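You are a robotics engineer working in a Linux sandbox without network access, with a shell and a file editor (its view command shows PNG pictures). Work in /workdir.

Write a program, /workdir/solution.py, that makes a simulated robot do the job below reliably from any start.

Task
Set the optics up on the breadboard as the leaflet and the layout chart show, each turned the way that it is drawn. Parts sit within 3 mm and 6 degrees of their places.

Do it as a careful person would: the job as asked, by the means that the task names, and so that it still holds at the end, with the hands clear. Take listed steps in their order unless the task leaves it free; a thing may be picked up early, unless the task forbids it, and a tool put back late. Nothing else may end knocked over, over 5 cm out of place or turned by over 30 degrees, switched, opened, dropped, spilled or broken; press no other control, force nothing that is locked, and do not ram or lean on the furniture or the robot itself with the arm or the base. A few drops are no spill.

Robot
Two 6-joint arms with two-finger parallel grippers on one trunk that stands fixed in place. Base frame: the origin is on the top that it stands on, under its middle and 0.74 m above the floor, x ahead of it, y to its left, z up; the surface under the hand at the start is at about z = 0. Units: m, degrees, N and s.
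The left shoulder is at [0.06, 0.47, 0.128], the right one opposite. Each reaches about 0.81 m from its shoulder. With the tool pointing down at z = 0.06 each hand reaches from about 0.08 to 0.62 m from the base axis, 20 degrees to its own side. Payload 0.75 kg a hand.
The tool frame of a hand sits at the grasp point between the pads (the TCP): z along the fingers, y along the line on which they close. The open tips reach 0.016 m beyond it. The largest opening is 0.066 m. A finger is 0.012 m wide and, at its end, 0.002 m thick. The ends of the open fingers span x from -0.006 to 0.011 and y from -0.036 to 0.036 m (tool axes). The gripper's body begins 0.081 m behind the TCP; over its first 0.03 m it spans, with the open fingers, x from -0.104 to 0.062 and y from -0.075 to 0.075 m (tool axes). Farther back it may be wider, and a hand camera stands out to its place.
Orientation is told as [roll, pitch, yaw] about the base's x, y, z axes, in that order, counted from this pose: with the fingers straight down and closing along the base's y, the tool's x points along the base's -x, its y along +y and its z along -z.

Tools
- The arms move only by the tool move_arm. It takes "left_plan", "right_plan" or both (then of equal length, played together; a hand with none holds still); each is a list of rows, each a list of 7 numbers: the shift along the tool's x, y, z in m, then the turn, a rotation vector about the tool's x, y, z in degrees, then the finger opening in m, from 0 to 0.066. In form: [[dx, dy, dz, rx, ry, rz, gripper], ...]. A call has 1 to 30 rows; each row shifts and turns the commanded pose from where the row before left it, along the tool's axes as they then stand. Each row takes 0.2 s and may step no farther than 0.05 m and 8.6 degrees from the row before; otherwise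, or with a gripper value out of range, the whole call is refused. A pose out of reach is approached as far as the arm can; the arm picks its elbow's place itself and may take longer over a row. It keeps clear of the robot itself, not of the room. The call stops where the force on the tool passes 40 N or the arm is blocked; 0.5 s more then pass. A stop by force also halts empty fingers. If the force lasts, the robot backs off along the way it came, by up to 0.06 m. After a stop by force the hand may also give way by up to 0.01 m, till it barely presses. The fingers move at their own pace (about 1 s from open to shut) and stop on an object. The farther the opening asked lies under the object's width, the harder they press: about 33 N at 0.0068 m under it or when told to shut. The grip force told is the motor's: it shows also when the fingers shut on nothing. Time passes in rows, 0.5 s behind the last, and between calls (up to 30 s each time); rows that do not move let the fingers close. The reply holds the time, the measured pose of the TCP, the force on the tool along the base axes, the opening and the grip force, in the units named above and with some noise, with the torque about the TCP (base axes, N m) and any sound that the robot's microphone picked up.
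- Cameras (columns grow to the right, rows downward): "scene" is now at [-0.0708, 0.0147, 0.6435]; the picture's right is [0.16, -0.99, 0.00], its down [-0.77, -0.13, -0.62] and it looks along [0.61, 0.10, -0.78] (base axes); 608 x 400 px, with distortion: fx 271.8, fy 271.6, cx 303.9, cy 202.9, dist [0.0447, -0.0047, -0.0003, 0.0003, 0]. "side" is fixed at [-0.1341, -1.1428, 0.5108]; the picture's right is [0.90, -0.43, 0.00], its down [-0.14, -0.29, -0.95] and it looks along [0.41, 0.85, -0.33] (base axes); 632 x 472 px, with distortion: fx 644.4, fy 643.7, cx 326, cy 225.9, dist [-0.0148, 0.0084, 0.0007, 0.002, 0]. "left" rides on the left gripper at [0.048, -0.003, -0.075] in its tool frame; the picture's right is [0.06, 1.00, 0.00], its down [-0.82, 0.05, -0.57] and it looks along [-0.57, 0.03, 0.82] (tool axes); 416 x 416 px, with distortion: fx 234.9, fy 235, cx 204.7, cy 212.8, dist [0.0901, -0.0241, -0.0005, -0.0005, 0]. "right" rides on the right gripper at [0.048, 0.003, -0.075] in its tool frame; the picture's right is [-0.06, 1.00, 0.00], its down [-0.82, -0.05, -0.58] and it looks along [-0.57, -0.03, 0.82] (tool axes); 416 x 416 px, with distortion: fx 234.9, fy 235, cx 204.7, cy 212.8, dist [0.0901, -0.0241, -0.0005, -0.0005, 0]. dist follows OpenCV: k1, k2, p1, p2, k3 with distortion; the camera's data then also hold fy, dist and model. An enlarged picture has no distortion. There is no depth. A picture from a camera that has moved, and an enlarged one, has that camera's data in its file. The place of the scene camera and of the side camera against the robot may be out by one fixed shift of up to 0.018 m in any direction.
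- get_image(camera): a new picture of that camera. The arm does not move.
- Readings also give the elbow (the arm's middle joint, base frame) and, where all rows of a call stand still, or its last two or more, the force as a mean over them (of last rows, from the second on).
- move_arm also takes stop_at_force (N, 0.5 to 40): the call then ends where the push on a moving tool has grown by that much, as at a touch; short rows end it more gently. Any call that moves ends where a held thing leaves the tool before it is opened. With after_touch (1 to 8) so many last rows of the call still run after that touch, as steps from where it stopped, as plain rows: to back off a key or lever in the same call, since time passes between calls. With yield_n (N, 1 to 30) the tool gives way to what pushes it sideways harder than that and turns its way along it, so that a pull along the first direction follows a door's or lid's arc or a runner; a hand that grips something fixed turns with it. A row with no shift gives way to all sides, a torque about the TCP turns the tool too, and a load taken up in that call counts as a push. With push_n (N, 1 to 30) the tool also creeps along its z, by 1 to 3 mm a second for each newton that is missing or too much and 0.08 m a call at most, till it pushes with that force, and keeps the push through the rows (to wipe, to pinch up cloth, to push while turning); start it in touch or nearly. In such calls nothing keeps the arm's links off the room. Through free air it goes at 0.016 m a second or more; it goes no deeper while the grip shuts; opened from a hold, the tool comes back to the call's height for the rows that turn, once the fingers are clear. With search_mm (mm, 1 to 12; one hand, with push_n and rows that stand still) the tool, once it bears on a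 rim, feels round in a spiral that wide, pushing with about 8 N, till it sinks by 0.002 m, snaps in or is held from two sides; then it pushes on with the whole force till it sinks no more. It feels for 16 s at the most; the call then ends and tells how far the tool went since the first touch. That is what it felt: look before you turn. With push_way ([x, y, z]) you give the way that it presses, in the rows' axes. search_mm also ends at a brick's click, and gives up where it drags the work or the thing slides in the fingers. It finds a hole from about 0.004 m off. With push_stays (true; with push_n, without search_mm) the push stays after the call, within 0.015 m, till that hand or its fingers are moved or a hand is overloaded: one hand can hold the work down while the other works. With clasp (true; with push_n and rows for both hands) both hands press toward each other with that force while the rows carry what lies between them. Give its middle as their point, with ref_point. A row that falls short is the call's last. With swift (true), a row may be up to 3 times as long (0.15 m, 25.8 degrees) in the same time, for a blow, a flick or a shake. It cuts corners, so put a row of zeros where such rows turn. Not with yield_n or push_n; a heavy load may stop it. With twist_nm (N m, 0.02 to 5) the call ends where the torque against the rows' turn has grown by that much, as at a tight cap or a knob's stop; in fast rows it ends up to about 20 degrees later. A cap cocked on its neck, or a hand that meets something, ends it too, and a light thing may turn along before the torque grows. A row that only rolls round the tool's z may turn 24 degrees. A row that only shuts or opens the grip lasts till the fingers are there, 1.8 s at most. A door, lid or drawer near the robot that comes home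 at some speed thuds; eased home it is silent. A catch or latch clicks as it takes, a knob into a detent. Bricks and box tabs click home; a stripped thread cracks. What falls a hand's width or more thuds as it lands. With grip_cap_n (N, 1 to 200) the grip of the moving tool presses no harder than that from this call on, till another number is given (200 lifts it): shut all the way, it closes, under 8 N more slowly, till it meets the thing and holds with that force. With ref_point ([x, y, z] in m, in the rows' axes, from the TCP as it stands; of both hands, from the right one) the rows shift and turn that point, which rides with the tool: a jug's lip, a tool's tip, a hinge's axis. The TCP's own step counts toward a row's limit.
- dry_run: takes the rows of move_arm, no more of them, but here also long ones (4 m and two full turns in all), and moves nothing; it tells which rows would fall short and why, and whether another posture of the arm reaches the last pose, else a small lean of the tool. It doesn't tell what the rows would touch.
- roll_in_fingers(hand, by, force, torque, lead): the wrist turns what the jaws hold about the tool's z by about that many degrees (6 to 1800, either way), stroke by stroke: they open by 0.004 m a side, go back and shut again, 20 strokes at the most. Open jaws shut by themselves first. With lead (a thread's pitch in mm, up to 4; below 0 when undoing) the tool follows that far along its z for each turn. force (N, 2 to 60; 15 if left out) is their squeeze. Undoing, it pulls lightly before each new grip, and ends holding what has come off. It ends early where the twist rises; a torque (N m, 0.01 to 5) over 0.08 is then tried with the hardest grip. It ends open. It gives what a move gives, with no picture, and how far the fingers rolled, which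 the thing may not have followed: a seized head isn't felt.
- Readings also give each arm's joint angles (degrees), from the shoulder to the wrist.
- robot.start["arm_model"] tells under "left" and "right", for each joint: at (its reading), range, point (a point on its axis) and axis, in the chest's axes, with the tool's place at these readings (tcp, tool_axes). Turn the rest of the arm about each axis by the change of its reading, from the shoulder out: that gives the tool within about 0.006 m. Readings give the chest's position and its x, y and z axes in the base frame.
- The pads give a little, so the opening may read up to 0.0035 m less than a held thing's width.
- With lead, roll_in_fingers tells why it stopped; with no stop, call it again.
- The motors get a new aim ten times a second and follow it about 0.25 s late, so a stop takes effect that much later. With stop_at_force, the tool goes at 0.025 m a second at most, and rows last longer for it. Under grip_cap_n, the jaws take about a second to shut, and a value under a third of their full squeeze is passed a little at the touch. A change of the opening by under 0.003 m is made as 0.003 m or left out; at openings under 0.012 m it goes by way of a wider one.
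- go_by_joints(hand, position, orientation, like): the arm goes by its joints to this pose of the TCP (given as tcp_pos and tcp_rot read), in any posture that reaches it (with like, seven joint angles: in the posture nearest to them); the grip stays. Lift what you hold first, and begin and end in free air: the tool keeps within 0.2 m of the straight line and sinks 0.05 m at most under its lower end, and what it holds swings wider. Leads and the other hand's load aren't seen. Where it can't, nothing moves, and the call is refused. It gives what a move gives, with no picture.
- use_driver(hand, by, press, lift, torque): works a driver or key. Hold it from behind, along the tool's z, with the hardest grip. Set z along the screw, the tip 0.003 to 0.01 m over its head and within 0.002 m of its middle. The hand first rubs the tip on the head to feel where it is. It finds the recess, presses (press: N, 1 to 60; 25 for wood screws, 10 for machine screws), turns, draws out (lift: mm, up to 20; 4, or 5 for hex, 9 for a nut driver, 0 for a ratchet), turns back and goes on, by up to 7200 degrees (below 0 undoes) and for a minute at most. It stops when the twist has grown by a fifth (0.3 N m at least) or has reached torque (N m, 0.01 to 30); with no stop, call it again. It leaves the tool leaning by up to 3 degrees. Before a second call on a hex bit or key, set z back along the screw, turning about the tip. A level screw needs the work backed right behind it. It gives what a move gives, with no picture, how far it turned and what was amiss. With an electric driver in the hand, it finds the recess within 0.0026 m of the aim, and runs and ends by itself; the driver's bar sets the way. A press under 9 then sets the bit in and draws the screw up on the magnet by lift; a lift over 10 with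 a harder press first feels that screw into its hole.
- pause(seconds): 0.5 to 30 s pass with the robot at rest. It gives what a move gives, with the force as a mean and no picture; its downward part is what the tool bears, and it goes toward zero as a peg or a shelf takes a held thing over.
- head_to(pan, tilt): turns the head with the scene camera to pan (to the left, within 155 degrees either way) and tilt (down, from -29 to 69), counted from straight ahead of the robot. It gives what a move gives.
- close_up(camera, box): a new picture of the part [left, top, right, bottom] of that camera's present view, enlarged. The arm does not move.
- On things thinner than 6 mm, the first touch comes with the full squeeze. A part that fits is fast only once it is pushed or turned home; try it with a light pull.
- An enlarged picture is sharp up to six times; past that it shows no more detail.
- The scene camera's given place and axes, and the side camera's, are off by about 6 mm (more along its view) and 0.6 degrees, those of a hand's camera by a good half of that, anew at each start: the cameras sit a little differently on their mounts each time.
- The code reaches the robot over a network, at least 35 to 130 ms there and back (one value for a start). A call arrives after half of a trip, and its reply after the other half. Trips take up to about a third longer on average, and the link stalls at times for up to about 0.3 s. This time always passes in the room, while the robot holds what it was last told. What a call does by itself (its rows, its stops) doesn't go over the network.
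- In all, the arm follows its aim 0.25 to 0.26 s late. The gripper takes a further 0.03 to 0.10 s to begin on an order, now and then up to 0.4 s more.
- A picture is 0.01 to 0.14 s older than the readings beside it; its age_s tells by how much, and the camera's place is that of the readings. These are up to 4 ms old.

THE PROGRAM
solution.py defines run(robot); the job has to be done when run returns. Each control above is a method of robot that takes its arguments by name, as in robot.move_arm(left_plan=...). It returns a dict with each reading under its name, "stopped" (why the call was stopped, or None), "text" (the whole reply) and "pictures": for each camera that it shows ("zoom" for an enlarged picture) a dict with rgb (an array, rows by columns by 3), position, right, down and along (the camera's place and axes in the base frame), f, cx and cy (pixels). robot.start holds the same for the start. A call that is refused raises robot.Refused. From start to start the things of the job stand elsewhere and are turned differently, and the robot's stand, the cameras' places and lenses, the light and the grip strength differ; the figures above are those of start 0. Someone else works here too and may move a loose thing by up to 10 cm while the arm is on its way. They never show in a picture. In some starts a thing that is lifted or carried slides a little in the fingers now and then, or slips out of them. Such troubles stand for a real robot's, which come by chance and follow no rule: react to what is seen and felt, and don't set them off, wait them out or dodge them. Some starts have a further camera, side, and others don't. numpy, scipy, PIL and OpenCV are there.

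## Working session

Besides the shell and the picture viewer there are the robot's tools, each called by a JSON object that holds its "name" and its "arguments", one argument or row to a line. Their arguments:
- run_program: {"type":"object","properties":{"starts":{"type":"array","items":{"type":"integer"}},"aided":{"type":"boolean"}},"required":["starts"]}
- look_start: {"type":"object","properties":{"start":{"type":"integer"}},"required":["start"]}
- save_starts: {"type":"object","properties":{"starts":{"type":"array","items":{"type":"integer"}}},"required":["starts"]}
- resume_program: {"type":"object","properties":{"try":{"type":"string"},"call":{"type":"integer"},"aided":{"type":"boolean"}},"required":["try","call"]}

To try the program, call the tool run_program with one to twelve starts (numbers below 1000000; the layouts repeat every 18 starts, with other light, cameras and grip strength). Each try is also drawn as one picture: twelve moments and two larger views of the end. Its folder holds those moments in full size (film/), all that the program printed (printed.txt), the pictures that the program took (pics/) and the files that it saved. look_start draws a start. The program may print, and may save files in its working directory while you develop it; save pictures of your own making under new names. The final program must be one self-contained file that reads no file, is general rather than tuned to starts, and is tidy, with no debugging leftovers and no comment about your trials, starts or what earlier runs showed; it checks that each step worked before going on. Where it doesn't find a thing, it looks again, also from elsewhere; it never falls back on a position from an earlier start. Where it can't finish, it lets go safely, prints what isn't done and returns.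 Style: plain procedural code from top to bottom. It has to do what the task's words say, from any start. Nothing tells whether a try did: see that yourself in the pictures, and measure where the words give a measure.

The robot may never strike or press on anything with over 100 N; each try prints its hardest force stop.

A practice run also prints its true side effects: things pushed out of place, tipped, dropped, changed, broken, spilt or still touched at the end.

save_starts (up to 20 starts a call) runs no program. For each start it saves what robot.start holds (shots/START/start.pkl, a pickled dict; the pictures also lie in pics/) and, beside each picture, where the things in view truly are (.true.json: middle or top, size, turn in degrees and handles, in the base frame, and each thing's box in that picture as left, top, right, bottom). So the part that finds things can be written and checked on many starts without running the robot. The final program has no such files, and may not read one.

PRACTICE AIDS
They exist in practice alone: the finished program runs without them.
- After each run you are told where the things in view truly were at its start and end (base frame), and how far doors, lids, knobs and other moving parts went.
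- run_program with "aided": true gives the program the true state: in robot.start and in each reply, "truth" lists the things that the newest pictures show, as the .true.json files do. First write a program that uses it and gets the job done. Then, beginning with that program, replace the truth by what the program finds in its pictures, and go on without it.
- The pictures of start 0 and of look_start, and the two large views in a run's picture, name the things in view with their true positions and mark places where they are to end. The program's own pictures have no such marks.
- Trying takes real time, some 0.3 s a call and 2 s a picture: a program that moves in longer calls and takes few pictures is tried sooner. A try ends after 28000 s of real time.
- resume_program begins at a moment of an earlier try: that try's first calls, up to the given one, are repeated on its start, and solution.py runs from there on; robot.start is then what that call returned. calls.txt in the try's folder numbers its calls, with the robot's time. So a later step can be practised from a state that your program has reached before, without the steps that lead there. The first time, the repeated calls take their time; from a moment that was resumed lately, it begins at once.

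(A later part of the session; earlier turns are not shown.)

```bash
cd /workdir/src; cat a_geo.py b_shapes.py c_models.py
```

```text
"""Sets the optics up on the breadboard, step by step as the leaflet shows.

The program carries shape models of the bench and of the parts. It fits them to the camera pictures, plans
collision-free pick-and-place moves among them, and checks every move by sight.

Lengths are in metres, except in the model tables, which are in millimetres. Poses are 4 x 4 matrices in the
frame of the breadboard: the origin is on the table under its middle, x points away from the robot, y to the left.
"""
import re
from collections import Counter
from functools import lru_cache

import cv2
import numpy as np
from scipy import ndimage
from scipy.optimize import least_squares
from scipy.sparse.csgraph import dijkstra
from scipy.spatial import ConvexHull
from scipy.spatial.distance import cdist
from scipy.spatial.transform import Rotation

MM = 0.001


# ---------------------------------------------------------------------------------------------------- poses

def pose(rotation, place=(0, 0, 0)):
    """A pose, or a stack of poses, from rotation matrices and places."""
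    T = np.zeros(np.broadcast_shapes(np.shape(rotation)[:-2], np.shape(place)[:-1]) + (4, 4))
    T[..., :3, :3], T[..., :3, 3], T[..., 3, 3] = rotation, place, 1
    return T


def shift(x=0.0, y=0.0, z=0.0):
    return pose(np.eye(3), np.stack(np.broadcast_arrays(x, y, z), -1))


def spin(axis, radians):
    """Rotation matrices about the axis 'x', 'y' or 'z'."""
    k = 'xyz'.index(axis)
    i, j = (k + 1) % 3, (k + 2) % 3
    R = np.zeros(np.shape(radians) + (3, 3))
    R[..., k, k] = 1
    R[..., i, i] = R[..., j, j] = np.cos(radians)
    R[..., j, i], R[..., i, j] = np.sin(radians), -np.sin(radians)
    return R


def turn(axis, degrees):
    return pose(spin(axis, np.radians(degrees)))


def inverse(T):
    R = np.swapaxes(T[..., :3, :3], -1, -2)
    return pose(R, -(R @ T[..., :3, 3:])[..., 0])


def carry(T, points):
    """The points (a table, or a single one) as the pose or poses carry them."""
    place = T[..., :3, 3] if np.ndim(points) == 1 else T[..., None, :3, 3]
    return points @ np.swapaxes(T[..., :3, :3], -1, -2) + place


def nudge(step):
    """The pose that belongs to a shift and a rotation vector."""
    return pose(Rotation.from_rotvec(step[..., 3:]).as_matrix(), step[..., :3])


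def gap(A, B):
    """The shift and the rotation vector that lead from A to B, in the axes of A."""
    D = inverse(A) @ B
    return np.concatenate([D[..., :3, 3], Rotation.from_matrix(D[..., :3, :3]).as_rotvec()], -1)


def length(vectors):
    return np.linalg.norm(vectors, axis=-1)


def unit(vectors):
    return vectors / (length(vectors)[..., None] + 1e-12)


def lattice(*axes):
    """All combinations of the given values, one in each row."""
    return np.stack(np.meshgrid(*axes, indexing='ij'), -1).reshape(-1, len(axes))


def spread(reach, step):
    """Values from -reach to reach, zero among them."""
    count = round(reach / step)
    return np.arange(-count, count + 1) * step


def directions(count):
    """Unit vectors spread evenly over the sphere."""
    k = np.arange(count) + 0.5
    z, around = 1 - 2 * k / count, k * np.pi * (3 - 5 ** 0.5)
    return np.c_[np.sqrt(1 - z * z) * np.cos(around), np.sqrt(1 - z * z) * np.sin(around), z]


def heading(way):
    """Poses whose z axis points along the given directions."""
    return pose(spin('z', np.arctan2(way[..., 1], way[..., 0])) @ spin('y', np.arccos(unit(way)[..., 2])))


def stack(poses):
    return poses.reshape(-1, 4, 4)
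from a_geo import *


# --------------------------------------------------------------------------------------------------- shapes
# A model is made of pieces: convex solids, and flat marks that are painted on them.

FAR = 0.06


def solid(corners, paint):
    return dict(points=np.array(corners, float) * MM, paint=paint, facing=None)


def box(centre, size, paint, chamfer=0.0):
    signs = lattice((-1, 1), (-1, 1), (-1, 1))
    corners = np.concatenate([signs * (np.array(size) / 2 - chamfer * (1 - row)) for row in np.eye(3)])
    return solid(np.unique(corners, axis=0) + centre, paint)


def circle(axis, centre, diameter, sides):
    angles = np.arange(sides) * 2 * np.pi / sides
    radius = diameter / 2 * (1 + (np.pi / sides) ** 2 / 3)
    rim = np.c_[np.zeros(sides), radius * np.cos(angles), radius * np.sin(angles)]
    return np.roll(rim, 'xyz'.index(axis), axis=1) + centre


def rod(axis, centre, diameter, span, paint, sides=20):
    along = np.eye(3)['xyz'.index(axis)] * span / 2
    rim = circle(axis, centre, diameter, sides)
    return solid(np.r_[rim - along, rim + along], paint)


def mark(outline, facing, paint):
    return dict(points=np.array(outline, float) * MM, paint=paint, facing=np.array(facing, float))


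def spot(axis, side, centre, diameter, paint, sides=16):
    return mark(circle(axis, centre, diameter, sides), side * np.eye(3)['xyz'.index(axis)], paint)


def patch(x, y, z, dx, dy, paint):
    corners = [[x + a * dx / 2, y + b * dy / 2, z] for a, b in ((-1, -1), (1, -1), (1, 1), (-1, 1))]
    return mark(corners, (0, 0, 1), paint)


def edges_of(pieces, spacing):
    """Points along all edges, each with the edge's direction and the normals of the faces beside it."""
    lines = []
    for piece in pieces:
        points, facing = piece['points'], piece['facing']
        if facing is not None:
            lines += [np.r_[a, b, facing, facing] for a, b in zip(points, np.roll(points, -1, 0))]
            continue
        hull = ConvexHull(points)
        normal = hull.equations[:, :3]
        for i, (corners, beside) in enumerate(zip(hull.simplices, hull.neighbors)):
            for c, j in enumerate(beside):
                if j > i and normal[i] @ normal[j] < 0.9999:
                    lines.append(np.r_[points[np.delete(corners, c)].ravel(), normal[i], normal[j]])
    start, end, left, right = np.split(np.array(lines), 4, axis=1)
    count = np.maximum(1, np.round(length(end - start) / spacing)).astype(int)
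    k = np.repeat(np.arange(len(count)), count)
    along = np.concatenate([(np.arange(n) + 0.5) / n for n in count])
    bend = (left * right).sum(1)[k]
    painted = bend > 0.99999
    return dict(at=start[k] + along[:, None] * (end - start)[k], way=unit(end - start)[k], left=left[k],
                right=right[k], sharp=painted | (bend < 0.75), lift=left[k] * painted[:, None] * 0.0015,
                weight=(length(end - start) / count / MM)[k])


def skin_of(pieces, spacing):
    """Points scattered over all faces, each with its normal, its paint and the area that it stands for."""
    random = np.random.default_rng(0)
    at, normal, paint = np.zeros((0, 3)), np.zeros((0, 3)), np.zeros(0, str)
    for piece in pieces:
        points = piece['points']
        if piece['facing'] is None:
            hull = ConvexHull(points)
            triangles, facing = points[hull.simplices], hull.equations[:, :3]
        else:
            triangles = np.stack([points, np.roll(points, 1, 0), 0 * points + points.mean(0)], 1)
            facing = np.tile(piece['facing'], (len(points), 1))
        area = np.cumsum(length(np.cross(triangles[:, 1] - triangles[:, 0], triangles[:, 2] - triangles[:, 0]))) / 2
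        k = np.searchsorted(area, np.arange(spacing ** 2 / 2, area[-1], spacing ** 2))
        new = np.einsum('ij,ijk->ik', random.dirichlet(np.ones(3), len(k)), triangles[k])
        keep = np.ones(len(at), bool)
        if piece['facing'] is not None:
            outline = ConvexHull(np.r_[points - 0.002 * piece['facing'], points + 0.002 * piece['facing']])
            keep = (at @ outline.equations[:, :3].T + outline.equations[:, 3]).max(1) > 0
        at, normal = np.r_[at[keep], new], np.r_[normal[keep], facing[k]]
        paint = np.r_[paint[keep], [piece['paint']] * len(k)]
    return dict(at=at, normal=normal, paint=paint, weight=(spacing / MM) ** 2)


def distance_grid(solids, faces, step):
    """Signed distances to the solids on a grid that reaches FAR beyond them."""
    corners = np.concatenate(solids)
    origin = corners.min(0) - FAR
    grid = np.full(np.ceil((corners.max(0) + FAR - origin) / step).astype(int) + 1, FAR, 'f4')
    for points, planes in zip(solids, faces):
        first = ((points.min(0) - origin) / step).astype(int) - 4
        last = ((points.max(0) - origin) / step).astype(int) + 6
        x, y, z = np.ix_(*[origin[i] + step * np.arange(first[i], last[i]) for i in range(3)])
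        block = grid[tuple(map(slice, first, last))]
        away = np.full(block.shape, -FAR)
        for a, b, c, d in planes:
            np.maximum(away, a * x + b * y + (c * z + d), out=away)
        np.minimum(block, away, out=block)
    rough = ndimage.distance_transform_edt(grid > step / 2) * step
    return dict(grid=np.where(rough > 2.5 * step, rough, grid).clip(None, FAR).astype('f4'), origin=origin, step=step)


def build(pieces, spacing=0.002):
    """Everything that seeing and planning need to know about a shape."""
    solids = [piece['points'] for piece in pieces if piece['facing'] is None]
    faces = [np.unique(ConvexHull(points).equations.round(6) + 0.0, axis=0) for points in solids]
    corners = np.concatenate(solids)
    centre = (corners.min(0) + corners.max(0)) / 2
    middles = np.array([points.mean(0) for points in solids])
    return dict(pieces=pieces, faces=faces, middles=middles, corners=corners, centre=centre,
                radii=np.array([length(points - middle).max() for points, middle in zip(solids, middles)]),
                radius=length(corners - centre).max(), edges=edges_of(pieces, spacing),
                skin=skin_of(pieces, 1.5 * spacing), **distance_grid(solids, faces, spacing))


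def distance(model, points):
    """How far points in the model's frame lie outside it, up to FAR."""
    cells = (points - model['origin']) / model['step']
    within = ((cells > 0) & (cells < np.array(model['grid'].shape) - 1)).all(-1)
    away = np.full(within.shape, FAR)
    away[within] = ndimage.map_coordinates(model['grid'], cells[within].T, order=1, prefilter=False)
    return away


def shadowed(model, points, eye):
    """Which points the model's solids hide from the eye, all in the model's frame."""
    hidden = np.zeros(len(points), bool)
    rays, toward = eye - points, eye - model['middles']
    near = length(toward) ** 2 - (unit(rays) @ toward.T) ** 2 < model['radii'] ** 2
    for i in np.flatnonzero(near.any(0)):
        k, planes = np.flatnonzero(near[:, i] & ~hidden), model['faces'][i]
        slope = rays[k] @ planes[:, :3].T + 1e-12
        t = -(points[k] @ planes[:, :3].T + planes[:, 3] + 1e-4) / slope
        hidden[k] = np.where(slope < 0, t, 0).max(1).clip(0) < np.where(slope > 0, t, 1).min(1).clip(None, 1)
    return hidden
from b_shapes import *


# -------------------------------------------------------------------------------------- the job and its things

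# The leaflet's steps. For each part: its place on the layout chart (mm) and the way that it faces (degrees).
STEPS = [
    [('iris', 100, -40, 90), ('half-wave plate', 100, 30, 90), ('isolator', 100, 100, -90),
     ('fibre collimator', 100, 170, -90)],
    [('lens', 0, -100, 0), ('photodiode', 52, -100, 180), ('mirror', 100, -170, 135), ('mirror', -55, -170, 45)],
    [('quarter-wave plate', -55, 75, 90), ('filter', -55, 125, 90), ('mirror', -55, 175, -90)],
    [('vapour cell', -55, -8, 90), ('beam dump', -112, -100, 0), ('splitter cube', -55, -100, 0)],
    [('shield', -55, -8, 90)],
]
RINGS = {'iris': 'brass', 'half-wave plate': 'blue', 'quarter-wave plate': 'orange', 'lens': 'white'}
POSTED = [*RINGS, 'fibre collimator', 'photodiode', 'mirror', 'beam dump']
TWO_FACED = [*RINGS, 'filter', 'vapour cell', 'splitter cube', 'shield']
FOUR_SIDED = ['filter', 'vapour cell']
TRAY_FLOOR = {'isolator': 69.6, 'filter': 64.8, 'splitter cube': 67.7, 'vapour cell': 68.7, 'shield': 67.8}

BOARD, RACK, HOLDER, COLLAR = 12.7, 7.9, 29.1, 21.8
# Post holders: place, height of the plate under them, and the way that the thumbscrew points.
HOLDERS = ([(x, y, BOARD, 1, 0) for x, y in
            ((100, 170), (100, 30), (100, -40), (100, -170), (-55, -170), (-55, 75), (-55, 175))]
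           + [(x, -100, BOARD, 0, -1) for x in (52, 0, -112)]
           + [(44 * i, y - 35 * (-1) ** i, RACK, 0, (-1) ** i) for y in (-305, 305) for i in range(-2, 3)])
# Trays: place, height of the rim, size.
TRAYS = [(100, 100, 74.6, 31.4, 46.9, 10), (-55, 125, 69.8, 42, 22, 10), (-55, -100, 72.7, 36, 36.2, 10),
         (-55, -8, 72.8, 33.6, 76.1, 5.2)]
LABELS = [(71.2, 170.4, 35.4), (71.2, 100.2, 52.7), (71.2, 30.2, 52.7), (71.2, -39.8, 29.8), (64.3, -178, 41.2),
          (48.1, -61.9, 35.4), (0.3, -64, 29.8), (-26.6, -135.8, 29.8), (-83.7, 175.3, 41.2), (-83.7, 74.2, 52.7),
          (-90.7, -174.1, 41.2), (-102.7, 124.4, 41.2), (-102.7, -4.8, 81.8), (-119.7, -64, 29.8)]
BEAM_LINES = [(100.2, 0, 3, 340), (-54.8, 2.5, 3, 345), (22.5, -170, 155, 3), (-31, -100, 162, 3)]


def bench_pieces():
    """The breadboard and the two racks, with their holders, trays and markings."""
    pieces = [box((0, 0, BOARD / 2), (280, 420, BOARD), 'steel', 0.8), box((-55, -8, 66.1), (42.6, 85, 3), 'black')]
    pieces += [box((0, y, RACK / 2), (240, 120, RACK), 'dark', 0.8) for y in (-305, 305)]
    for x, y, z, a, b in HOLDERS:
        pieces += [rod('z', (x, y, z + 2), 30, 4, 'steel'), rod('z', (x, y, z + HOLDER / 2), 24.3, HOLDER, 'black'),
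                   spot('z', 1, (x, y, z + HOLDER - 0.3), 13.3, 'hollow'),
                   rod('x' if a else 'y', (x + a * 18.9, y + b * 18.9, z + 17.8), 10.6, 5.3, 'black', 8)]
    for x, y, z, dx, dy, dz in TRAYS:
        pieces += [rod('z', (x, y, BOARD + 1.7), 30.4, 3.4, 'steel'),
                   rod('z', (x, y, (BOARD + z - 6) / 2), 24.3, z - 6 - BOARD, 'steel'),
                   box((x, y, z - dz / 2), (dx, dy, dz), 'black'), patch(x, y, z, dx - 3.4, dy - 3.4, 'hollow')]
    pieces += [patch(x, y, BOARD, 12, width, 'white') for x, y, width in LABELS]
    pieces += [patch(x, y, BOARD, dx, dy, 'red') for x, y, dx, dy in BEAM_LINES]
    for x, y in lattice(np.arange(-112.5, 113, 25), np.arange(-187.5, 188, 25)):
        uncovered = all(abs(x - a) > 10 or abs(y - b) > width / 2 + 4 for a, b, width in LABELS)
        if uncovered and all(np.hypot(x - holder[0], y - holder[1]) > 18 for holder in HOLDERS):
            pieces.append(spot('z', 1, (x, y, BOARD), 5.15, 'black', 8))
    return pieces


def both_ends(x, z, diameter, paint):
    return [spot('x', side, (side * x, 0, z), diameter, paint) for side in (1, -1)]


def head_pieces(kind):
    """What sits on top of a part's post."""
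    if kind in RINGS:
        lever = [rod('z', (0, 0, 83.6), 3.7, 11.2, 'steel', 8)] if kind == 'iris' else []
        return [rod('x', (0, 0, 62.2), 37.1, 11.8, RINGS[kind], 28), box((0, 0, 44), (11.3, 13.2, 4), RINGS[kind]),
                *both_ends(5.9, 62.2, 24, 'glass'), *lever]
    if kind == 'fibre collimator':
        return [box((0, 0, 60.2), (12, 34, 36), 'green', 2.7), rod('x', (8.85, 0, 62), 17.7, 17.7, 'steel'),
                spot('x', 1, (17.7, 0, 62), 9.7, 'glass'), rod('x', (-7.8, 0, 62), 8.5, 15.6, 'black', 12)]
    if kind == 'photodiode':
        return [box((-2, 0, 62.2), (20, 30, 40), 'red', 2), rod('x', (6.4, 0, 62.2), 21.2, 12.8, 'steel'),
                spot('x', 1, (12.8, 0, 62.2), 11.6, 'black'), rod('z', (-2.9, 0, 86.2), 8.7, 12.6, 'steel', 12)]
    if kind == 'beam dump':
        fins = [rod('x', (x, 0, 62.5), 30.8, 1.9, 'black') for x in range(-11, 10, 5)]
        return [*fins, rod('x', (-2.9, 0, 62.5), 20.5, 25.8, 'black'), rod('x', (13.3, 0, 62.5), 21.5, 7, 'bright'),
                spot('x', 1, (16.8, 0, 62.5), 11.6, 'black'), box((0, 0, 46), (14, 12, 8), 'black')]
    screws = [piece for s in (12, -12) for piece in
              (rod('x', (-22, s, 62 + s), 11.3, 7, 'black', 8), rod('x', (-16, s, 62 + s), 4.8, 5.5, 'brass', 10))]
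    return [box((-10.6, 0, 62), (8, 38, 40), 'steel', 1.8), box((-1.6, 0, 63), (7, 36, 36), 'steel', 1.6),
            box((-4.3, 0, 42.5), (19.3, 16, 2), 'steel'), rod('x', (1.4, 0, 62), 28, 3.2, 'black'),
            spot('x', 1, (3, 0, 62), 25.6, 'glass', 20), *screws]


def part_pieces(kind):
    """A part in its own frame: the origin under its foot, z up, x the way that it faces."""
    if kind in POSTED:
        post = np.concatenate([circle('z', (0, 0, z), width, 20) for z, width in ((0.4, 10.8), (2, 12.4), (43, 12.4))])
        return [solid(post, 'steel'), rod('z', (0, 0, 25), 20.8, 4.4, 'steel'), *head_pieces(kind)]
    if kind == 'isolator':
        arrow = [(-16.9, -2.8), (1.8, -2.8), (1.8, -8.9), (17, 0), (1.8, 8.9), (1.8, 2.8), (-16.9, 2.8)]
        return [box((0, 0, 13), (40, 26, 26), 'yellow', 1.5), rod('x', (0, 0, 13), 12.1, 46, 'steel', 12),
                mark([(x, y, 26) for x, y in arrow], (0, 0, 1), 'black')]
    if kind == 'splitter cube':
        diagonal = [(14, -11.5, 30), (-11.5, 14, 30), (-14, 11.5, 30), (11.5, -14, 30)]
        return [box((0, 0, 15), (30, 30, 30), 'purple', 1.5), mark(diagonal, (0, 0, 1), 'white'),
                *both_ends(15, 15, 16.8, 'black'), *[spot('y', s, (0, 15 * s, 15), 16.8, 'black') for s in (1, -1)]]
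    if kind == 'vapour cell':
        caps = [box((x, 0, 14), (8, 28, 28), 'white', 1) for x in (31, -31)]
        return [rod('x', (0, 0, 14), 24.9, 56, 'glass'), *caps, *both_ends(35, 14, 17.6, 'black')]
    if kind == 'filter':
        return [box((0, 0, 18), (16, 36, 36), 'brown', 1.5), *both_ends(8, 18, 23.1, 'glass')]
    return [box((0, 0, 16.3), (82.8, 40.6, 32.6), 'grey'), *both_ends(41.4, 14, 8.2, 'black'),
            mark(patch(0, 0, 0, 79, 37, 'black')['points'] / MM, (0, 0, -1), 'black')]


def finger_pieces():
    """One finger in the tool's frame, with its tip at y = 0."""
    sections = [(16.5, -1.8, 8.2, 0, 1.4), (-30, -19.3, 17.4, 4.9, 22.4), (-50, -29, 29, 6, 27), (-62, -29, 29, 6, 27)]
    corners = [(x, y, z) for z, x0, x1, y0, y1 in sections for x in (x0, x1) for y in (y0, y1)]
    return [solid(corners, 'black'), box((0, 16.5, -71.5), (40, 23, 19), 'black')]


@lru_cache(None)
def model_of(kind):
    if kind == 'bench':
        return build(bench_pieces(), 0.0025)
    if kind == 'easel':
        corners = [(x, y, z) for x, z in ((0, 0), (160, 265), (193, 0)) for y in (-210, 210)]
        return build([solid(corners, 'white')], 0.006)
    if kind == 'arm base':
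        return build([rod('z', (0, 0, 6), 216, 12, 'black'), rod('z', (0, 0, 90), 128, 180, 'black'),
                      box((-120, 0, 35), (130, 130, 70), 'black')], 0.006)
    if kind == 'mast':
        return build([rod('z', (0, 0, 35), 100, 70, 'black'), rod('z', (-20, 0, 300), 90, 600, 'black')], 0.006)
    if kind == 'palm':
        return build([box((0, 0, -91), (64, 150, 20), 'black'), box((-70, 0, -123), (74, 46, 50), 'black'),
                      box((51, 0, -82), (24, 24, 26), 'black'), rod('z', (0, 0, -170), 84, 140, 'black')], 0.008)
    if kind == 'left finger':
        return build(finger_pieces())
    if kind == 'right finger':
        return build([dict(piece, points=piece['points'] * (1, -1, 1)) for piece in finger_pieces()])
    return build(part_pieces(kind))


def body(kind, T, **more):
    """A thing at a pose."""
    return dict(kind=kind, model=model_of(kind), T=T, **more)


def middle_of(thing):
    return carry(thing['T'], thing['model']['centre'])


def plate_height(points):
    """The height of the table, the racks or the board under the points."""
    x, y = np.abs(points[..., 0]) / MM, np.abs(points[..., 1]) / MM
    return (BOARD * ((x < 140) & (y < 210)) + RACK * ((x < 120) & (np.abs(y - 305) < 60))) * MM


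def seat_pose(kind, x, y, facing):
    """The pose of a part that is seated in the holder or tray at this place."""
    z = TRAY_FLOOR.get(kind, (BOARD if abs(y) < 210 else RACK) + HOLDER - COLLAR)
    return shift(x * MM, y * MM, z * MM) @ turn('z', facing)


def twins(kind, T):
    """The poses in which the part looks just as it does in this one."""
    return T @ turn('z', np.array([0, 180] if kind in TWO_FACED else [0]))


def righted(kind, T):
    """Of the poses in which a part with four like sides looks the same, the one that is most nearly upright."""
    centre = shift(*model_of(kind)['centre'])
    poses = T @ centre @ turn('x', np.arange(0, 360 if kind in FOUR_SIDED else 1, 90)) @ inverse(centre)
    return poses[poses[:, 2, 2].argmax()]


@lru_cache(None)
def resting_ways(kind):
    """The directions in a part's frame that can point up when it rests on a flat top, upright first."""
    model = model_of(kind)
    solids = [piece['points'] for piece in model['pieces'] if piece['facing'] is None]
    weight_centre = np.average(model['middles'], axis=0, weights=[ConvexHull(points).volume for points in solids])
    flats, others = -ConvexHull(model['corners']).equations[:, :3], directions(2000)
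    flat_height, other_height = [((weight_centre - model['corners']) @ ups.T).max(0) for ups in (flats, others)]
    ways = [np.array([0, 0, 1.0])]
    for i in np.argsort(flat_height):
        steady = flat_height[i] <= other_height[others @ flats[i] > 0.98].min()
        if steady and max(flats[i] @ way for way in ways) < 0.97:
            ways.append(flats[i])
    return np.array(ways)


def rested(kind, ways, facings):
    """Poses of a part with these ways up and these turns, its middle over the origin and its lowest point on z = 0."""
    model = model_of(kind)
    T = stack(turn('z', facings)[None] @ inverse(heading(ways))[:, None]) @ shift(*-model['centre'])
    T[:, 2, 3] -= carry(T, model['corners'])[..., 2].min(1)
    return T
```

```bash
cd /workdir/src; cat d_arm.py
```

```text
from c_models import *


# ----------------------------------------------------------------------------------------------- the arms

HANDS = {'left': 1, 'right': -1}
DOWN = turn('y', 180)
UPPER_ARM, FOREARM, WRIST = np.array([0.05955, 0, 0.3]), 0.3, 0.1997
FINGERTIP = np.array([3.2, 0, 16.5]) * MM
HAND_CAMERA = np.array([48, 0, -75]) * MM
WIDEST = 0.066
LOWEST = np.radians([-165, -95, 24, -160, 17, -163])
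HIGHEST = np.radians([165, 63, 160, 160, 117, 163])
# How far each joint gives way per newton metre, and how far friction holds it back.
SAG = np.radians([0, 0.135, 0.16, 0.68, 0.65, 0])
PLAY = np.radians([0.24, 0.52, 0.42, 0.1, 0.08, 0.35])


class Mishap(Exception):
    """A step did not go as planned; the program looks again and plans anew."""


def links(q):
    """The axes of the upper arm, the forearm and the tool, and the places of the elbow and the wrist."""
    upper = spin('z', q[..., 0]) @ spin('y', q[..., 1])
    fore = upper @ spin('y', q[..., 2]) @ spin('z', q[..., 3])
    elbow = upper @ UPPER_ARM
    return upper, fore, fore @ spin('y', q[..., 4]) @ spin('z', q[..., 5]), elbow, elbow + FOREARM * fore[..., 2]


def forward(q):
    """The pose of the tool against the shoulder."""
    _, _, tool, _, wrist = links(q)
    return pose(tool, wrist + WRIST * tool[..., 2])


def backward(T):
    """The joint angles for a pose of the tool against the shoulder, with the elbow up."""
    wrist = T[..., :3, 3] - WRIST * T[..., :3, 2]
    upper, bend = length(UPPER_ARM), np.arctan2(UPPER_ARM[0], UPPER_ARM[2])
    reach = length(wrist).clip(0.02, upper + FOREARM)
    q0 = np.arctan2(wrist[..., 1], wrist[..., 0])
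    q1 = (np.arctan2(length(wrist[..., :2]), wrist[..., 2]) - bend
          - np.arccos(((reach ** 2 + upper ** 2 - FOREARM ** 2) / (2 * reach * upper)).clip(-1, 1)))
    q2 = np.arccos(((reach ** 2 - upper ** 2 - FOREARM ** 2) / (2 * upper * FOREARM)).clip(-1, 1)) + bend
    R = spin('y', -q1 - q2) @ spin('z', -q0) @ T[..., :3, :3]
    return np.stack([q0, q1, q2, np.arctan2(R[..., 1, 2], R[..., 0, 2]), np.arccos(R[..., 2, 2].clip(-1, 1)),
                     np.arctan2(R[..., 2, 1], -R[..., 2, 0])], -1)


def torques(q):
    """What the arm's own weight puts on each joint."""
    upper, fore, tool, elbow, wrist = links(q)
    at_wrist = np.cross(0.09 * tool[..., 2], [0, 0, -8.8])
    at_elbow = at_wrist + np.cross(wrist - elbow, [0, 0, -12.7])
    at_shoulder = at_elbow + np.cross(elbow, [0, 0, -21.7])
    zero = np.zeros(q.shape[:-1])
    return np.stack([zero, (at_shoulder * upper[..., 1]).sum(-1), (at_elbow * upper[..., 1]).sum(-1),
                     (at_wrist * fore[..., 2]).sum(-1), (at_wrist * fore[..., 1]).sum(-1), zero], -1)


def shoulder(hand):
    return shift(0.06, 0.47 * HANDS[hand], 0.128)


def tool_at(arm, q):
    """Where the tool truly is when the joints read q."""
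    return arm['base'] @ forward(q + arm['offset'] + arm['flex'] * torques(q))


def joints_for(arm, T):
    """What the joints must read for the tool to be truly at T."""
    q = backward(inverse(arm['base']) @ T) - arm['offset']
    return q - arm['flex'] * torques(q)


def reachable(q):
    return ((q > LOWEST) & (q < HIGHEST)).all(-1)


def note(rig, reply):
    """Takes over the readings of a reply."""
    for hand, arm in rig['arms'].items():
        rotation = Rotation.from_euler('xyz', reply[hand + '_tcp_rot'], degrees=True).as_matrix()
        arm['q'] = backward(inverse(shoulder(hand)) @ pose(rotation, reply[hand + '_tcp_pos']) @ DOWN)
        arm['width'] = reply[hand + '_gripper_width']
    return reply


def go_by_joints(rig, arm, q):
    """Goes to q, and makes sure that the robot's commanded pose is the one that the program counts from."""
    T, side = shoulder(arm['hand']) @ forward(q), -HANDS[arm['hand']]
    angles = Rotation.from_matrix((T @ DOWN)[:3, :3]).as_euler('xyz', degrees=True)
    like = np.degrees([side * q[0], q[1], 0, q[2], side * q[3], q[4], side * q[5]])
    note(rig, rig['robot'].go_by_joints(hand=arm['hand'], position=T[:3, 3].tolist(), orientation=angles.tolist(),
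                                        like=like.tolist()))
    arm['aim'] = q


def rows_between(arm, postures):
    T = forward(postures)
    return [[*step[:3].tolist(), *np.degrees(step[3:]).tolist(), float(arm['opening'])] for step in gap(T[:-1], T[1:])]


def send(rig, arm, aims, pace=0.04):
    """Leads the commanded joint angles through the aims, in rows of at most `pace` metres."""
    postures = [arm['aim']]
    before = arm['q'], arm['aim']
    for q in aims:
        count, excess = 1, np.inf
        while excess > 1:
            leg = np.linspace(postures[-1], q, count + 1)
            steps = gap(forward(leg[:-1]), forward(leg[1:]))
            excess = max(length(steps[:, :3]).max() / pace, length(steps[:, 3:]).max() / min(0.145, 8 * pace))
            count = int(np.ceil(count * excess))
        postures += list(leg[1:])
    for first in range(0, len(postures) - 1, 30):
        some = np.array(postures[first:first + 31])
        reply = note(rig, rig['robot'].move_arm(**{arm['hand'] + '_plan': rows_between(arm, some)}))
        stopped = reply['stopped'] or 'commanded pose' in reply['text']
        arm['aim'] = arm['q'] if stopped else some[-1]
        if stopped or 'out of reach' in reply['text']:
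            raise Mishap(f"the {arm['hand']} arm {reply['stopped'] or 'fell short'}")
    RAW(arm, before, aims, pace)


def aim_for(q, coming_from):
    """The command that brings the soft joints to rest at q."""
    return q - SAG * torques(q) + PLAY * ((q - coming_from) / np.radians(0.3)).clip(-1, 1)


def follow(rig, arm, path, pace=0.04):
    send(rig, arm, aim_for(np.array(path), np.array([arm['q'], *path[:-1]])), pace)


def glide(rig, arm, T, pace=0.012):
    """Moves the tool to T in a straight line."""
    start = tool_at(arm, arm['q'])
    way = gap(start, T)
    shares = np.linspace(0, 1, int(length(way[:3]) / 0.02) + 2)[1:]
    follow(rig, arm, joints_for(arm, start @ nudge(shares[:, None] * way)), pace)


def tool_now(arm):
    return tool_at(arm, arm['q'])


def fine_turns(arm, point, target):
    """The turns of the shoulder and of the two wrist joints that take a point of the tool to the target.

    Also tells how far the wrist has to move that point, and how far the point is from the shoulder's axis.
    """
    here = carry(tool_now(arm), point)
    levers = (carry(tool_at(arm, arm['q'] + 1e-4 * np.eye(6)[[1, 3, 4]]), point) - here) * 1e4
    turns = np.linalg.solve(levers @ levers.T + 1e-4 * np.eye(3), levers @ (target - here))
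    return turns, length(turns[1:] @ levers[1:]), length(levers[0])


def trim(rig, arm, shoulder_turn, wrist_turns):
    aim = arm['aim'] + np.r_[0, shoulder_turn, 0, wrist_turns, 0]
    send(rig, arm, [aim, aim])


def settle(rig, arm, point, target, sideways, upward):
    """Brings a point of the tool to the target: the shoulder sets the height, the wrist, which sticks least, the rest."""
    pushed = 0.0
    for _ in range(7):
        turns, aside, radius = fine_turns(arm, point, target)
        too_high = abs(turns[0]) * radius > upward
        pushed += too_high * turns[0] * radius
        if (aside < sideways and not too_high) or pushed > 0.015:
            return
        trim(rig, arm, too_high * turns[0], 0.7 * turns[1:] * (aside > sideways / 2))


def set_fingers(rig, arm, opening):
    arm['opening'] = min(opening, WIDEST)
    send(rig, arm, [arm['aim']])


# ------------------------------------------------------------------------------------------- keeping clear

def hand_balls():
    """Balls that fill the gripper: x, y, z, radius, and the share of the opening by which each moves along y."""
    balls = []
    for z, x0, x1, inner, outer in ((15.5, -2, 8.4, 0, 1.8), (11, -4, 9.3, 0.6, 3.9), (5, -6, 10.5, 1.2, 6.6),
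                                    (-2, -9, 12, 2, 9.8), (-10, -12, 13.5, 2.8, 13.4), (-20, -16, 16, 3.5, 18.5),
                                    (-31, -21, 19, 4, 24), (-43, -27, 26, 4, 27), (-56, -31, 31, 4, 29),
                                    (-71, -24, 24, 3, 30)):
        radius = (outer - inner) / 2
        for x in np.linspace(x0 + radius, x1 - radius, 3):
            balls += [(x, side * (inner + radius), z, radius, side / 2) for side in (1, -1)]
    balls += [(x, y, -91, 15, 0) for x, y in lattice((-21, 0, 21), np.linspace(-64, 64, 7))]
    balls += [(x, y, -122, 24, 0) for x, y in lattice((-91, -72), (-8, 8))]
    balls += [(51, 0, -80, 18, 0), (40, 0, -100, 16, 0), (-48, 0, -108, 20, 0), (0, 0, -130, 38, 0),
              (0, 0, -165, 42, 0), (0, 0, -200, 45, 0)]
    return np.array(balls) * (MM, MM, MM, MM, 1)


BALLS = hand_balls()
# Larger balls that the robot, of its own accord, keeps off its base and its upper arm.
GUARD = np.array([(2, 33, -1, 28), (2, -33, -1, 28), (2, 35, -45, 44), (2, -35, -45, 44), (-2, 64, -82, 30),
                  (-2, -64, -82, 30), (-81, 0, -114, 43), (52, 0, -82, 26)]) * MM


def guard_room(q):
    """Roughly the gap that is left before the robot holds the hand back from its own body."""
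    balls, up = carry(forward(q), GUARD[:, :3]), links(q)[0][..., None, :, 2]
    from_base = np.hypot((length(balls[..., :2]) - 0.099).clip(0), (balls[..., 2] + 0.054).clip(0))
    from_arm = length(balls - up * (balls * up).sum(-1, keepdims=True).clip(0)) - 0.033
    return (np.minimum(from_base, from_arm) - GUARD[:, 3]).min(-1)


def robot_agrees(rig, arm, tools):
    """Whether the robot would take the tool to these poses. It is asked only if they are close to its body."""
    q = joints_for(arm, tools)
    aims = q - SAG * torques(q)
    if guard_room(aims).min() > 0.03:
        return True
    postures = np.r_[np.linspace(arm['aim'], parked(arm), 4), np.linspace(parked(arm), aims[0], 6)[1:-1], aims]
    text = rig['robot'].dry_run(**{arm['hand'] + '_plan': rows_between(arm, postures)})['text']
    short = re.search(r'fall short: row ([\d, ]+)', text)
    return not short or int(short[1].split(',')[-1]) < len(postures) - len(aims)


def hand_points(tools, opening):
    """The middles of the gripper's balls, for each pose of the tool."""
    across = np.multiply.outer(np.broadcast_to(opening, len(tools)), BALLS[:, 4])
    return carry(tools, BALLS[:, :3]) + across[..., None] * tools[:, None, :3, 1]


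def clearances(points, radii, things):
    """The least gap that each set of balls leaves to each thing and, in the last column, to the table."""
    room = np.full((len(points), len(things) + 1), FAR)
    room[:, -1] = (points[..., 2] - radii).min(1).clip(None, FAR)
    low, high = points.min(1), points.max(1)
    for i, thing in enumerate(things):
        corners = carry(thing['T'], thing['model']['corners'])
        near = np.flatnonzero(((low < corners.max(0) + FAR) & (high > corners.min(0) - FAR)).all(1))
        if len(near):
            away = distance(thing['model'], carry(inverse(thing['T']), points[near]))
            room[near, i] = np.where(away < FAR - MM, away - radii, FAR).min(1)
    return room


def outline_of(kind):
    """A few points that cover a part's surface."""
    model = model_of(kind)
    return np.r_[model['skin']['at'][::10], model['edges']['at'][::12]]


def known_parts(rig, but=None):
    return [part for part in rig['parts'] if part is not but and part['T'] is not None]


def surroundings(rig, but=None):
    """All that stands or lies about."""
    return rig['fixtures'] + known_parts(rig, but)


def arm_room(rig, arm, q):
    """For each posture: the least gap that the arm and its load leave, and the height of their lowest point."""
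    tools, held = tool_at(arm, q), arm['held']
    _, _, _, elbow, wrist = links(q + arm['offset'])
    forearm = carry(arm['base'], np.stack([wrist + share * (elbow - wrist) for share in (0.2, 0.4, 0.6)], 1))
    points, radii = [hand_points(tools, arm['width']), forearm], [BALLS[:, 3], np.full(3, 0.04)]
    if held:
        points.append(carry(tools @ arm['grip'], outline_of(held['kind'])))
        radii.append(np.zeros(points[-1].shape[1]))
    points, radii = np.concatenate(points, 1), np.concatenate(radii)
    room = np.minimum(clearances(points, radii, surroundings(rig, held)).min(1), guard_room(q) + 0.006)
    return room, (points[..., 2] - radii).min(1)


def route(rig, arm, goal):
    """Postures that lead to the goal well clear of everything, and high above the parts where that is possible."""
    ends = np.array([arm['q'], goal])
    tools = tool_at(arm, ends)
    inward = unit((arm['base'][:3, 3] - tools[:, :3, 3]) * (1, 1, 0))
    raised = np.concatenate([joints_for(arm, shift(*(pull * inward + (0, 0, rise)).T) @ tools)
                             for pull, rise in lattice((0, 0.03, 0.08, -0.06), (0.03, 0.07, 0.12, 0.2))]
                            + [joints_for(arm, tools @ shift(z=-back)) for back in (0.03, 0.06)])
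    random = np.random.default_rng(0)
    between = ends[0] + random.random((30, 1)) * (ends[1] - ends[0]) + random.normal(0, 0.2, (30, 6))
    others = np.r_[raised, between - (0, 0.4, -0.2, 0, 0, 0), [parked(arm)]]
    others = others[reachable(others)]
    nodes = np.r_[ends, others[arm_room(rig, arm, others)[0] > 0.004]]
    room, height = arm_room(rig, arm, nodes)
    place = tool_at(arm, nodes)[:, :3, 3]
    lowness = (0.135 - np.minimum.outer(height, height)).clip(0)
    cost = (0.1 + np.abs(nodes - nodes[:, None]).max(-1)
            + 300 * lowness * length((place - place[:, None])[..., :2]))
    passed = set()
    while True:
        total, before = dijkstra(cost, indices=0, return_predecessors=True)
        if np.isinf(total[1]):
            raise Mishap(f"the {arm['hand']} arm has no free way")
        path = [1]
        while path[0] != 0:
            path.insert(0, before[path[0]])
        for a, b in set(zip(path, path[1:])) - passed:
            q = np.linspace(nodes[a], nodes[b], int(np.abs(nodes[a] - nodes[b]).max() / 0.025) + 2)
            from_ends = length(tool_at(arm, q)[:, None, :3, 3] - place[:2])
            needed = (room[:2] - 0.0015 + 0.12 * from_ends).min(1).clip(None, 0.018)
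            if reachable(q[len(q) // 2]) and (arm_room(rig, arm, q)[0] > needed).all():
                passed.add((a, b))
            else:
                cost[a, b] = cost[b, a] = np.inf
        if set(zip(path, path[1:])) <= passed:
            return nodes[path[1:]]


def travel(rig, arm, goal):
    path = route(rig, arm, goal)
    aims = aim_for(path, np.r_[[arm['q']], path[:-1]])
    arm['parked'] = False
    send(rig, arm, np.repeat(aims, 2, axis=0)[:-1])


def parked(arm):
    return backward(shift(0.24, 0.04 * HANDS[arm['hand']], 0.17) @ DOWN)


def park(rig, arm):
    """Takes the arm out of the other one's way and out of the scene camera's view."""
    if not arm['parked']:
        travel(rig, arm, parked(arm))
        if arm['opening'] < WIDEST and not arm['held']:
            set_fingers(rig, arm, WIDEST)
        go_by_joints(rig, arm, arm['aim'])
        arm['parked'] = True


def park_both(rig):
    for arm in rig['arms'].values():
        park(rig, arm)
```

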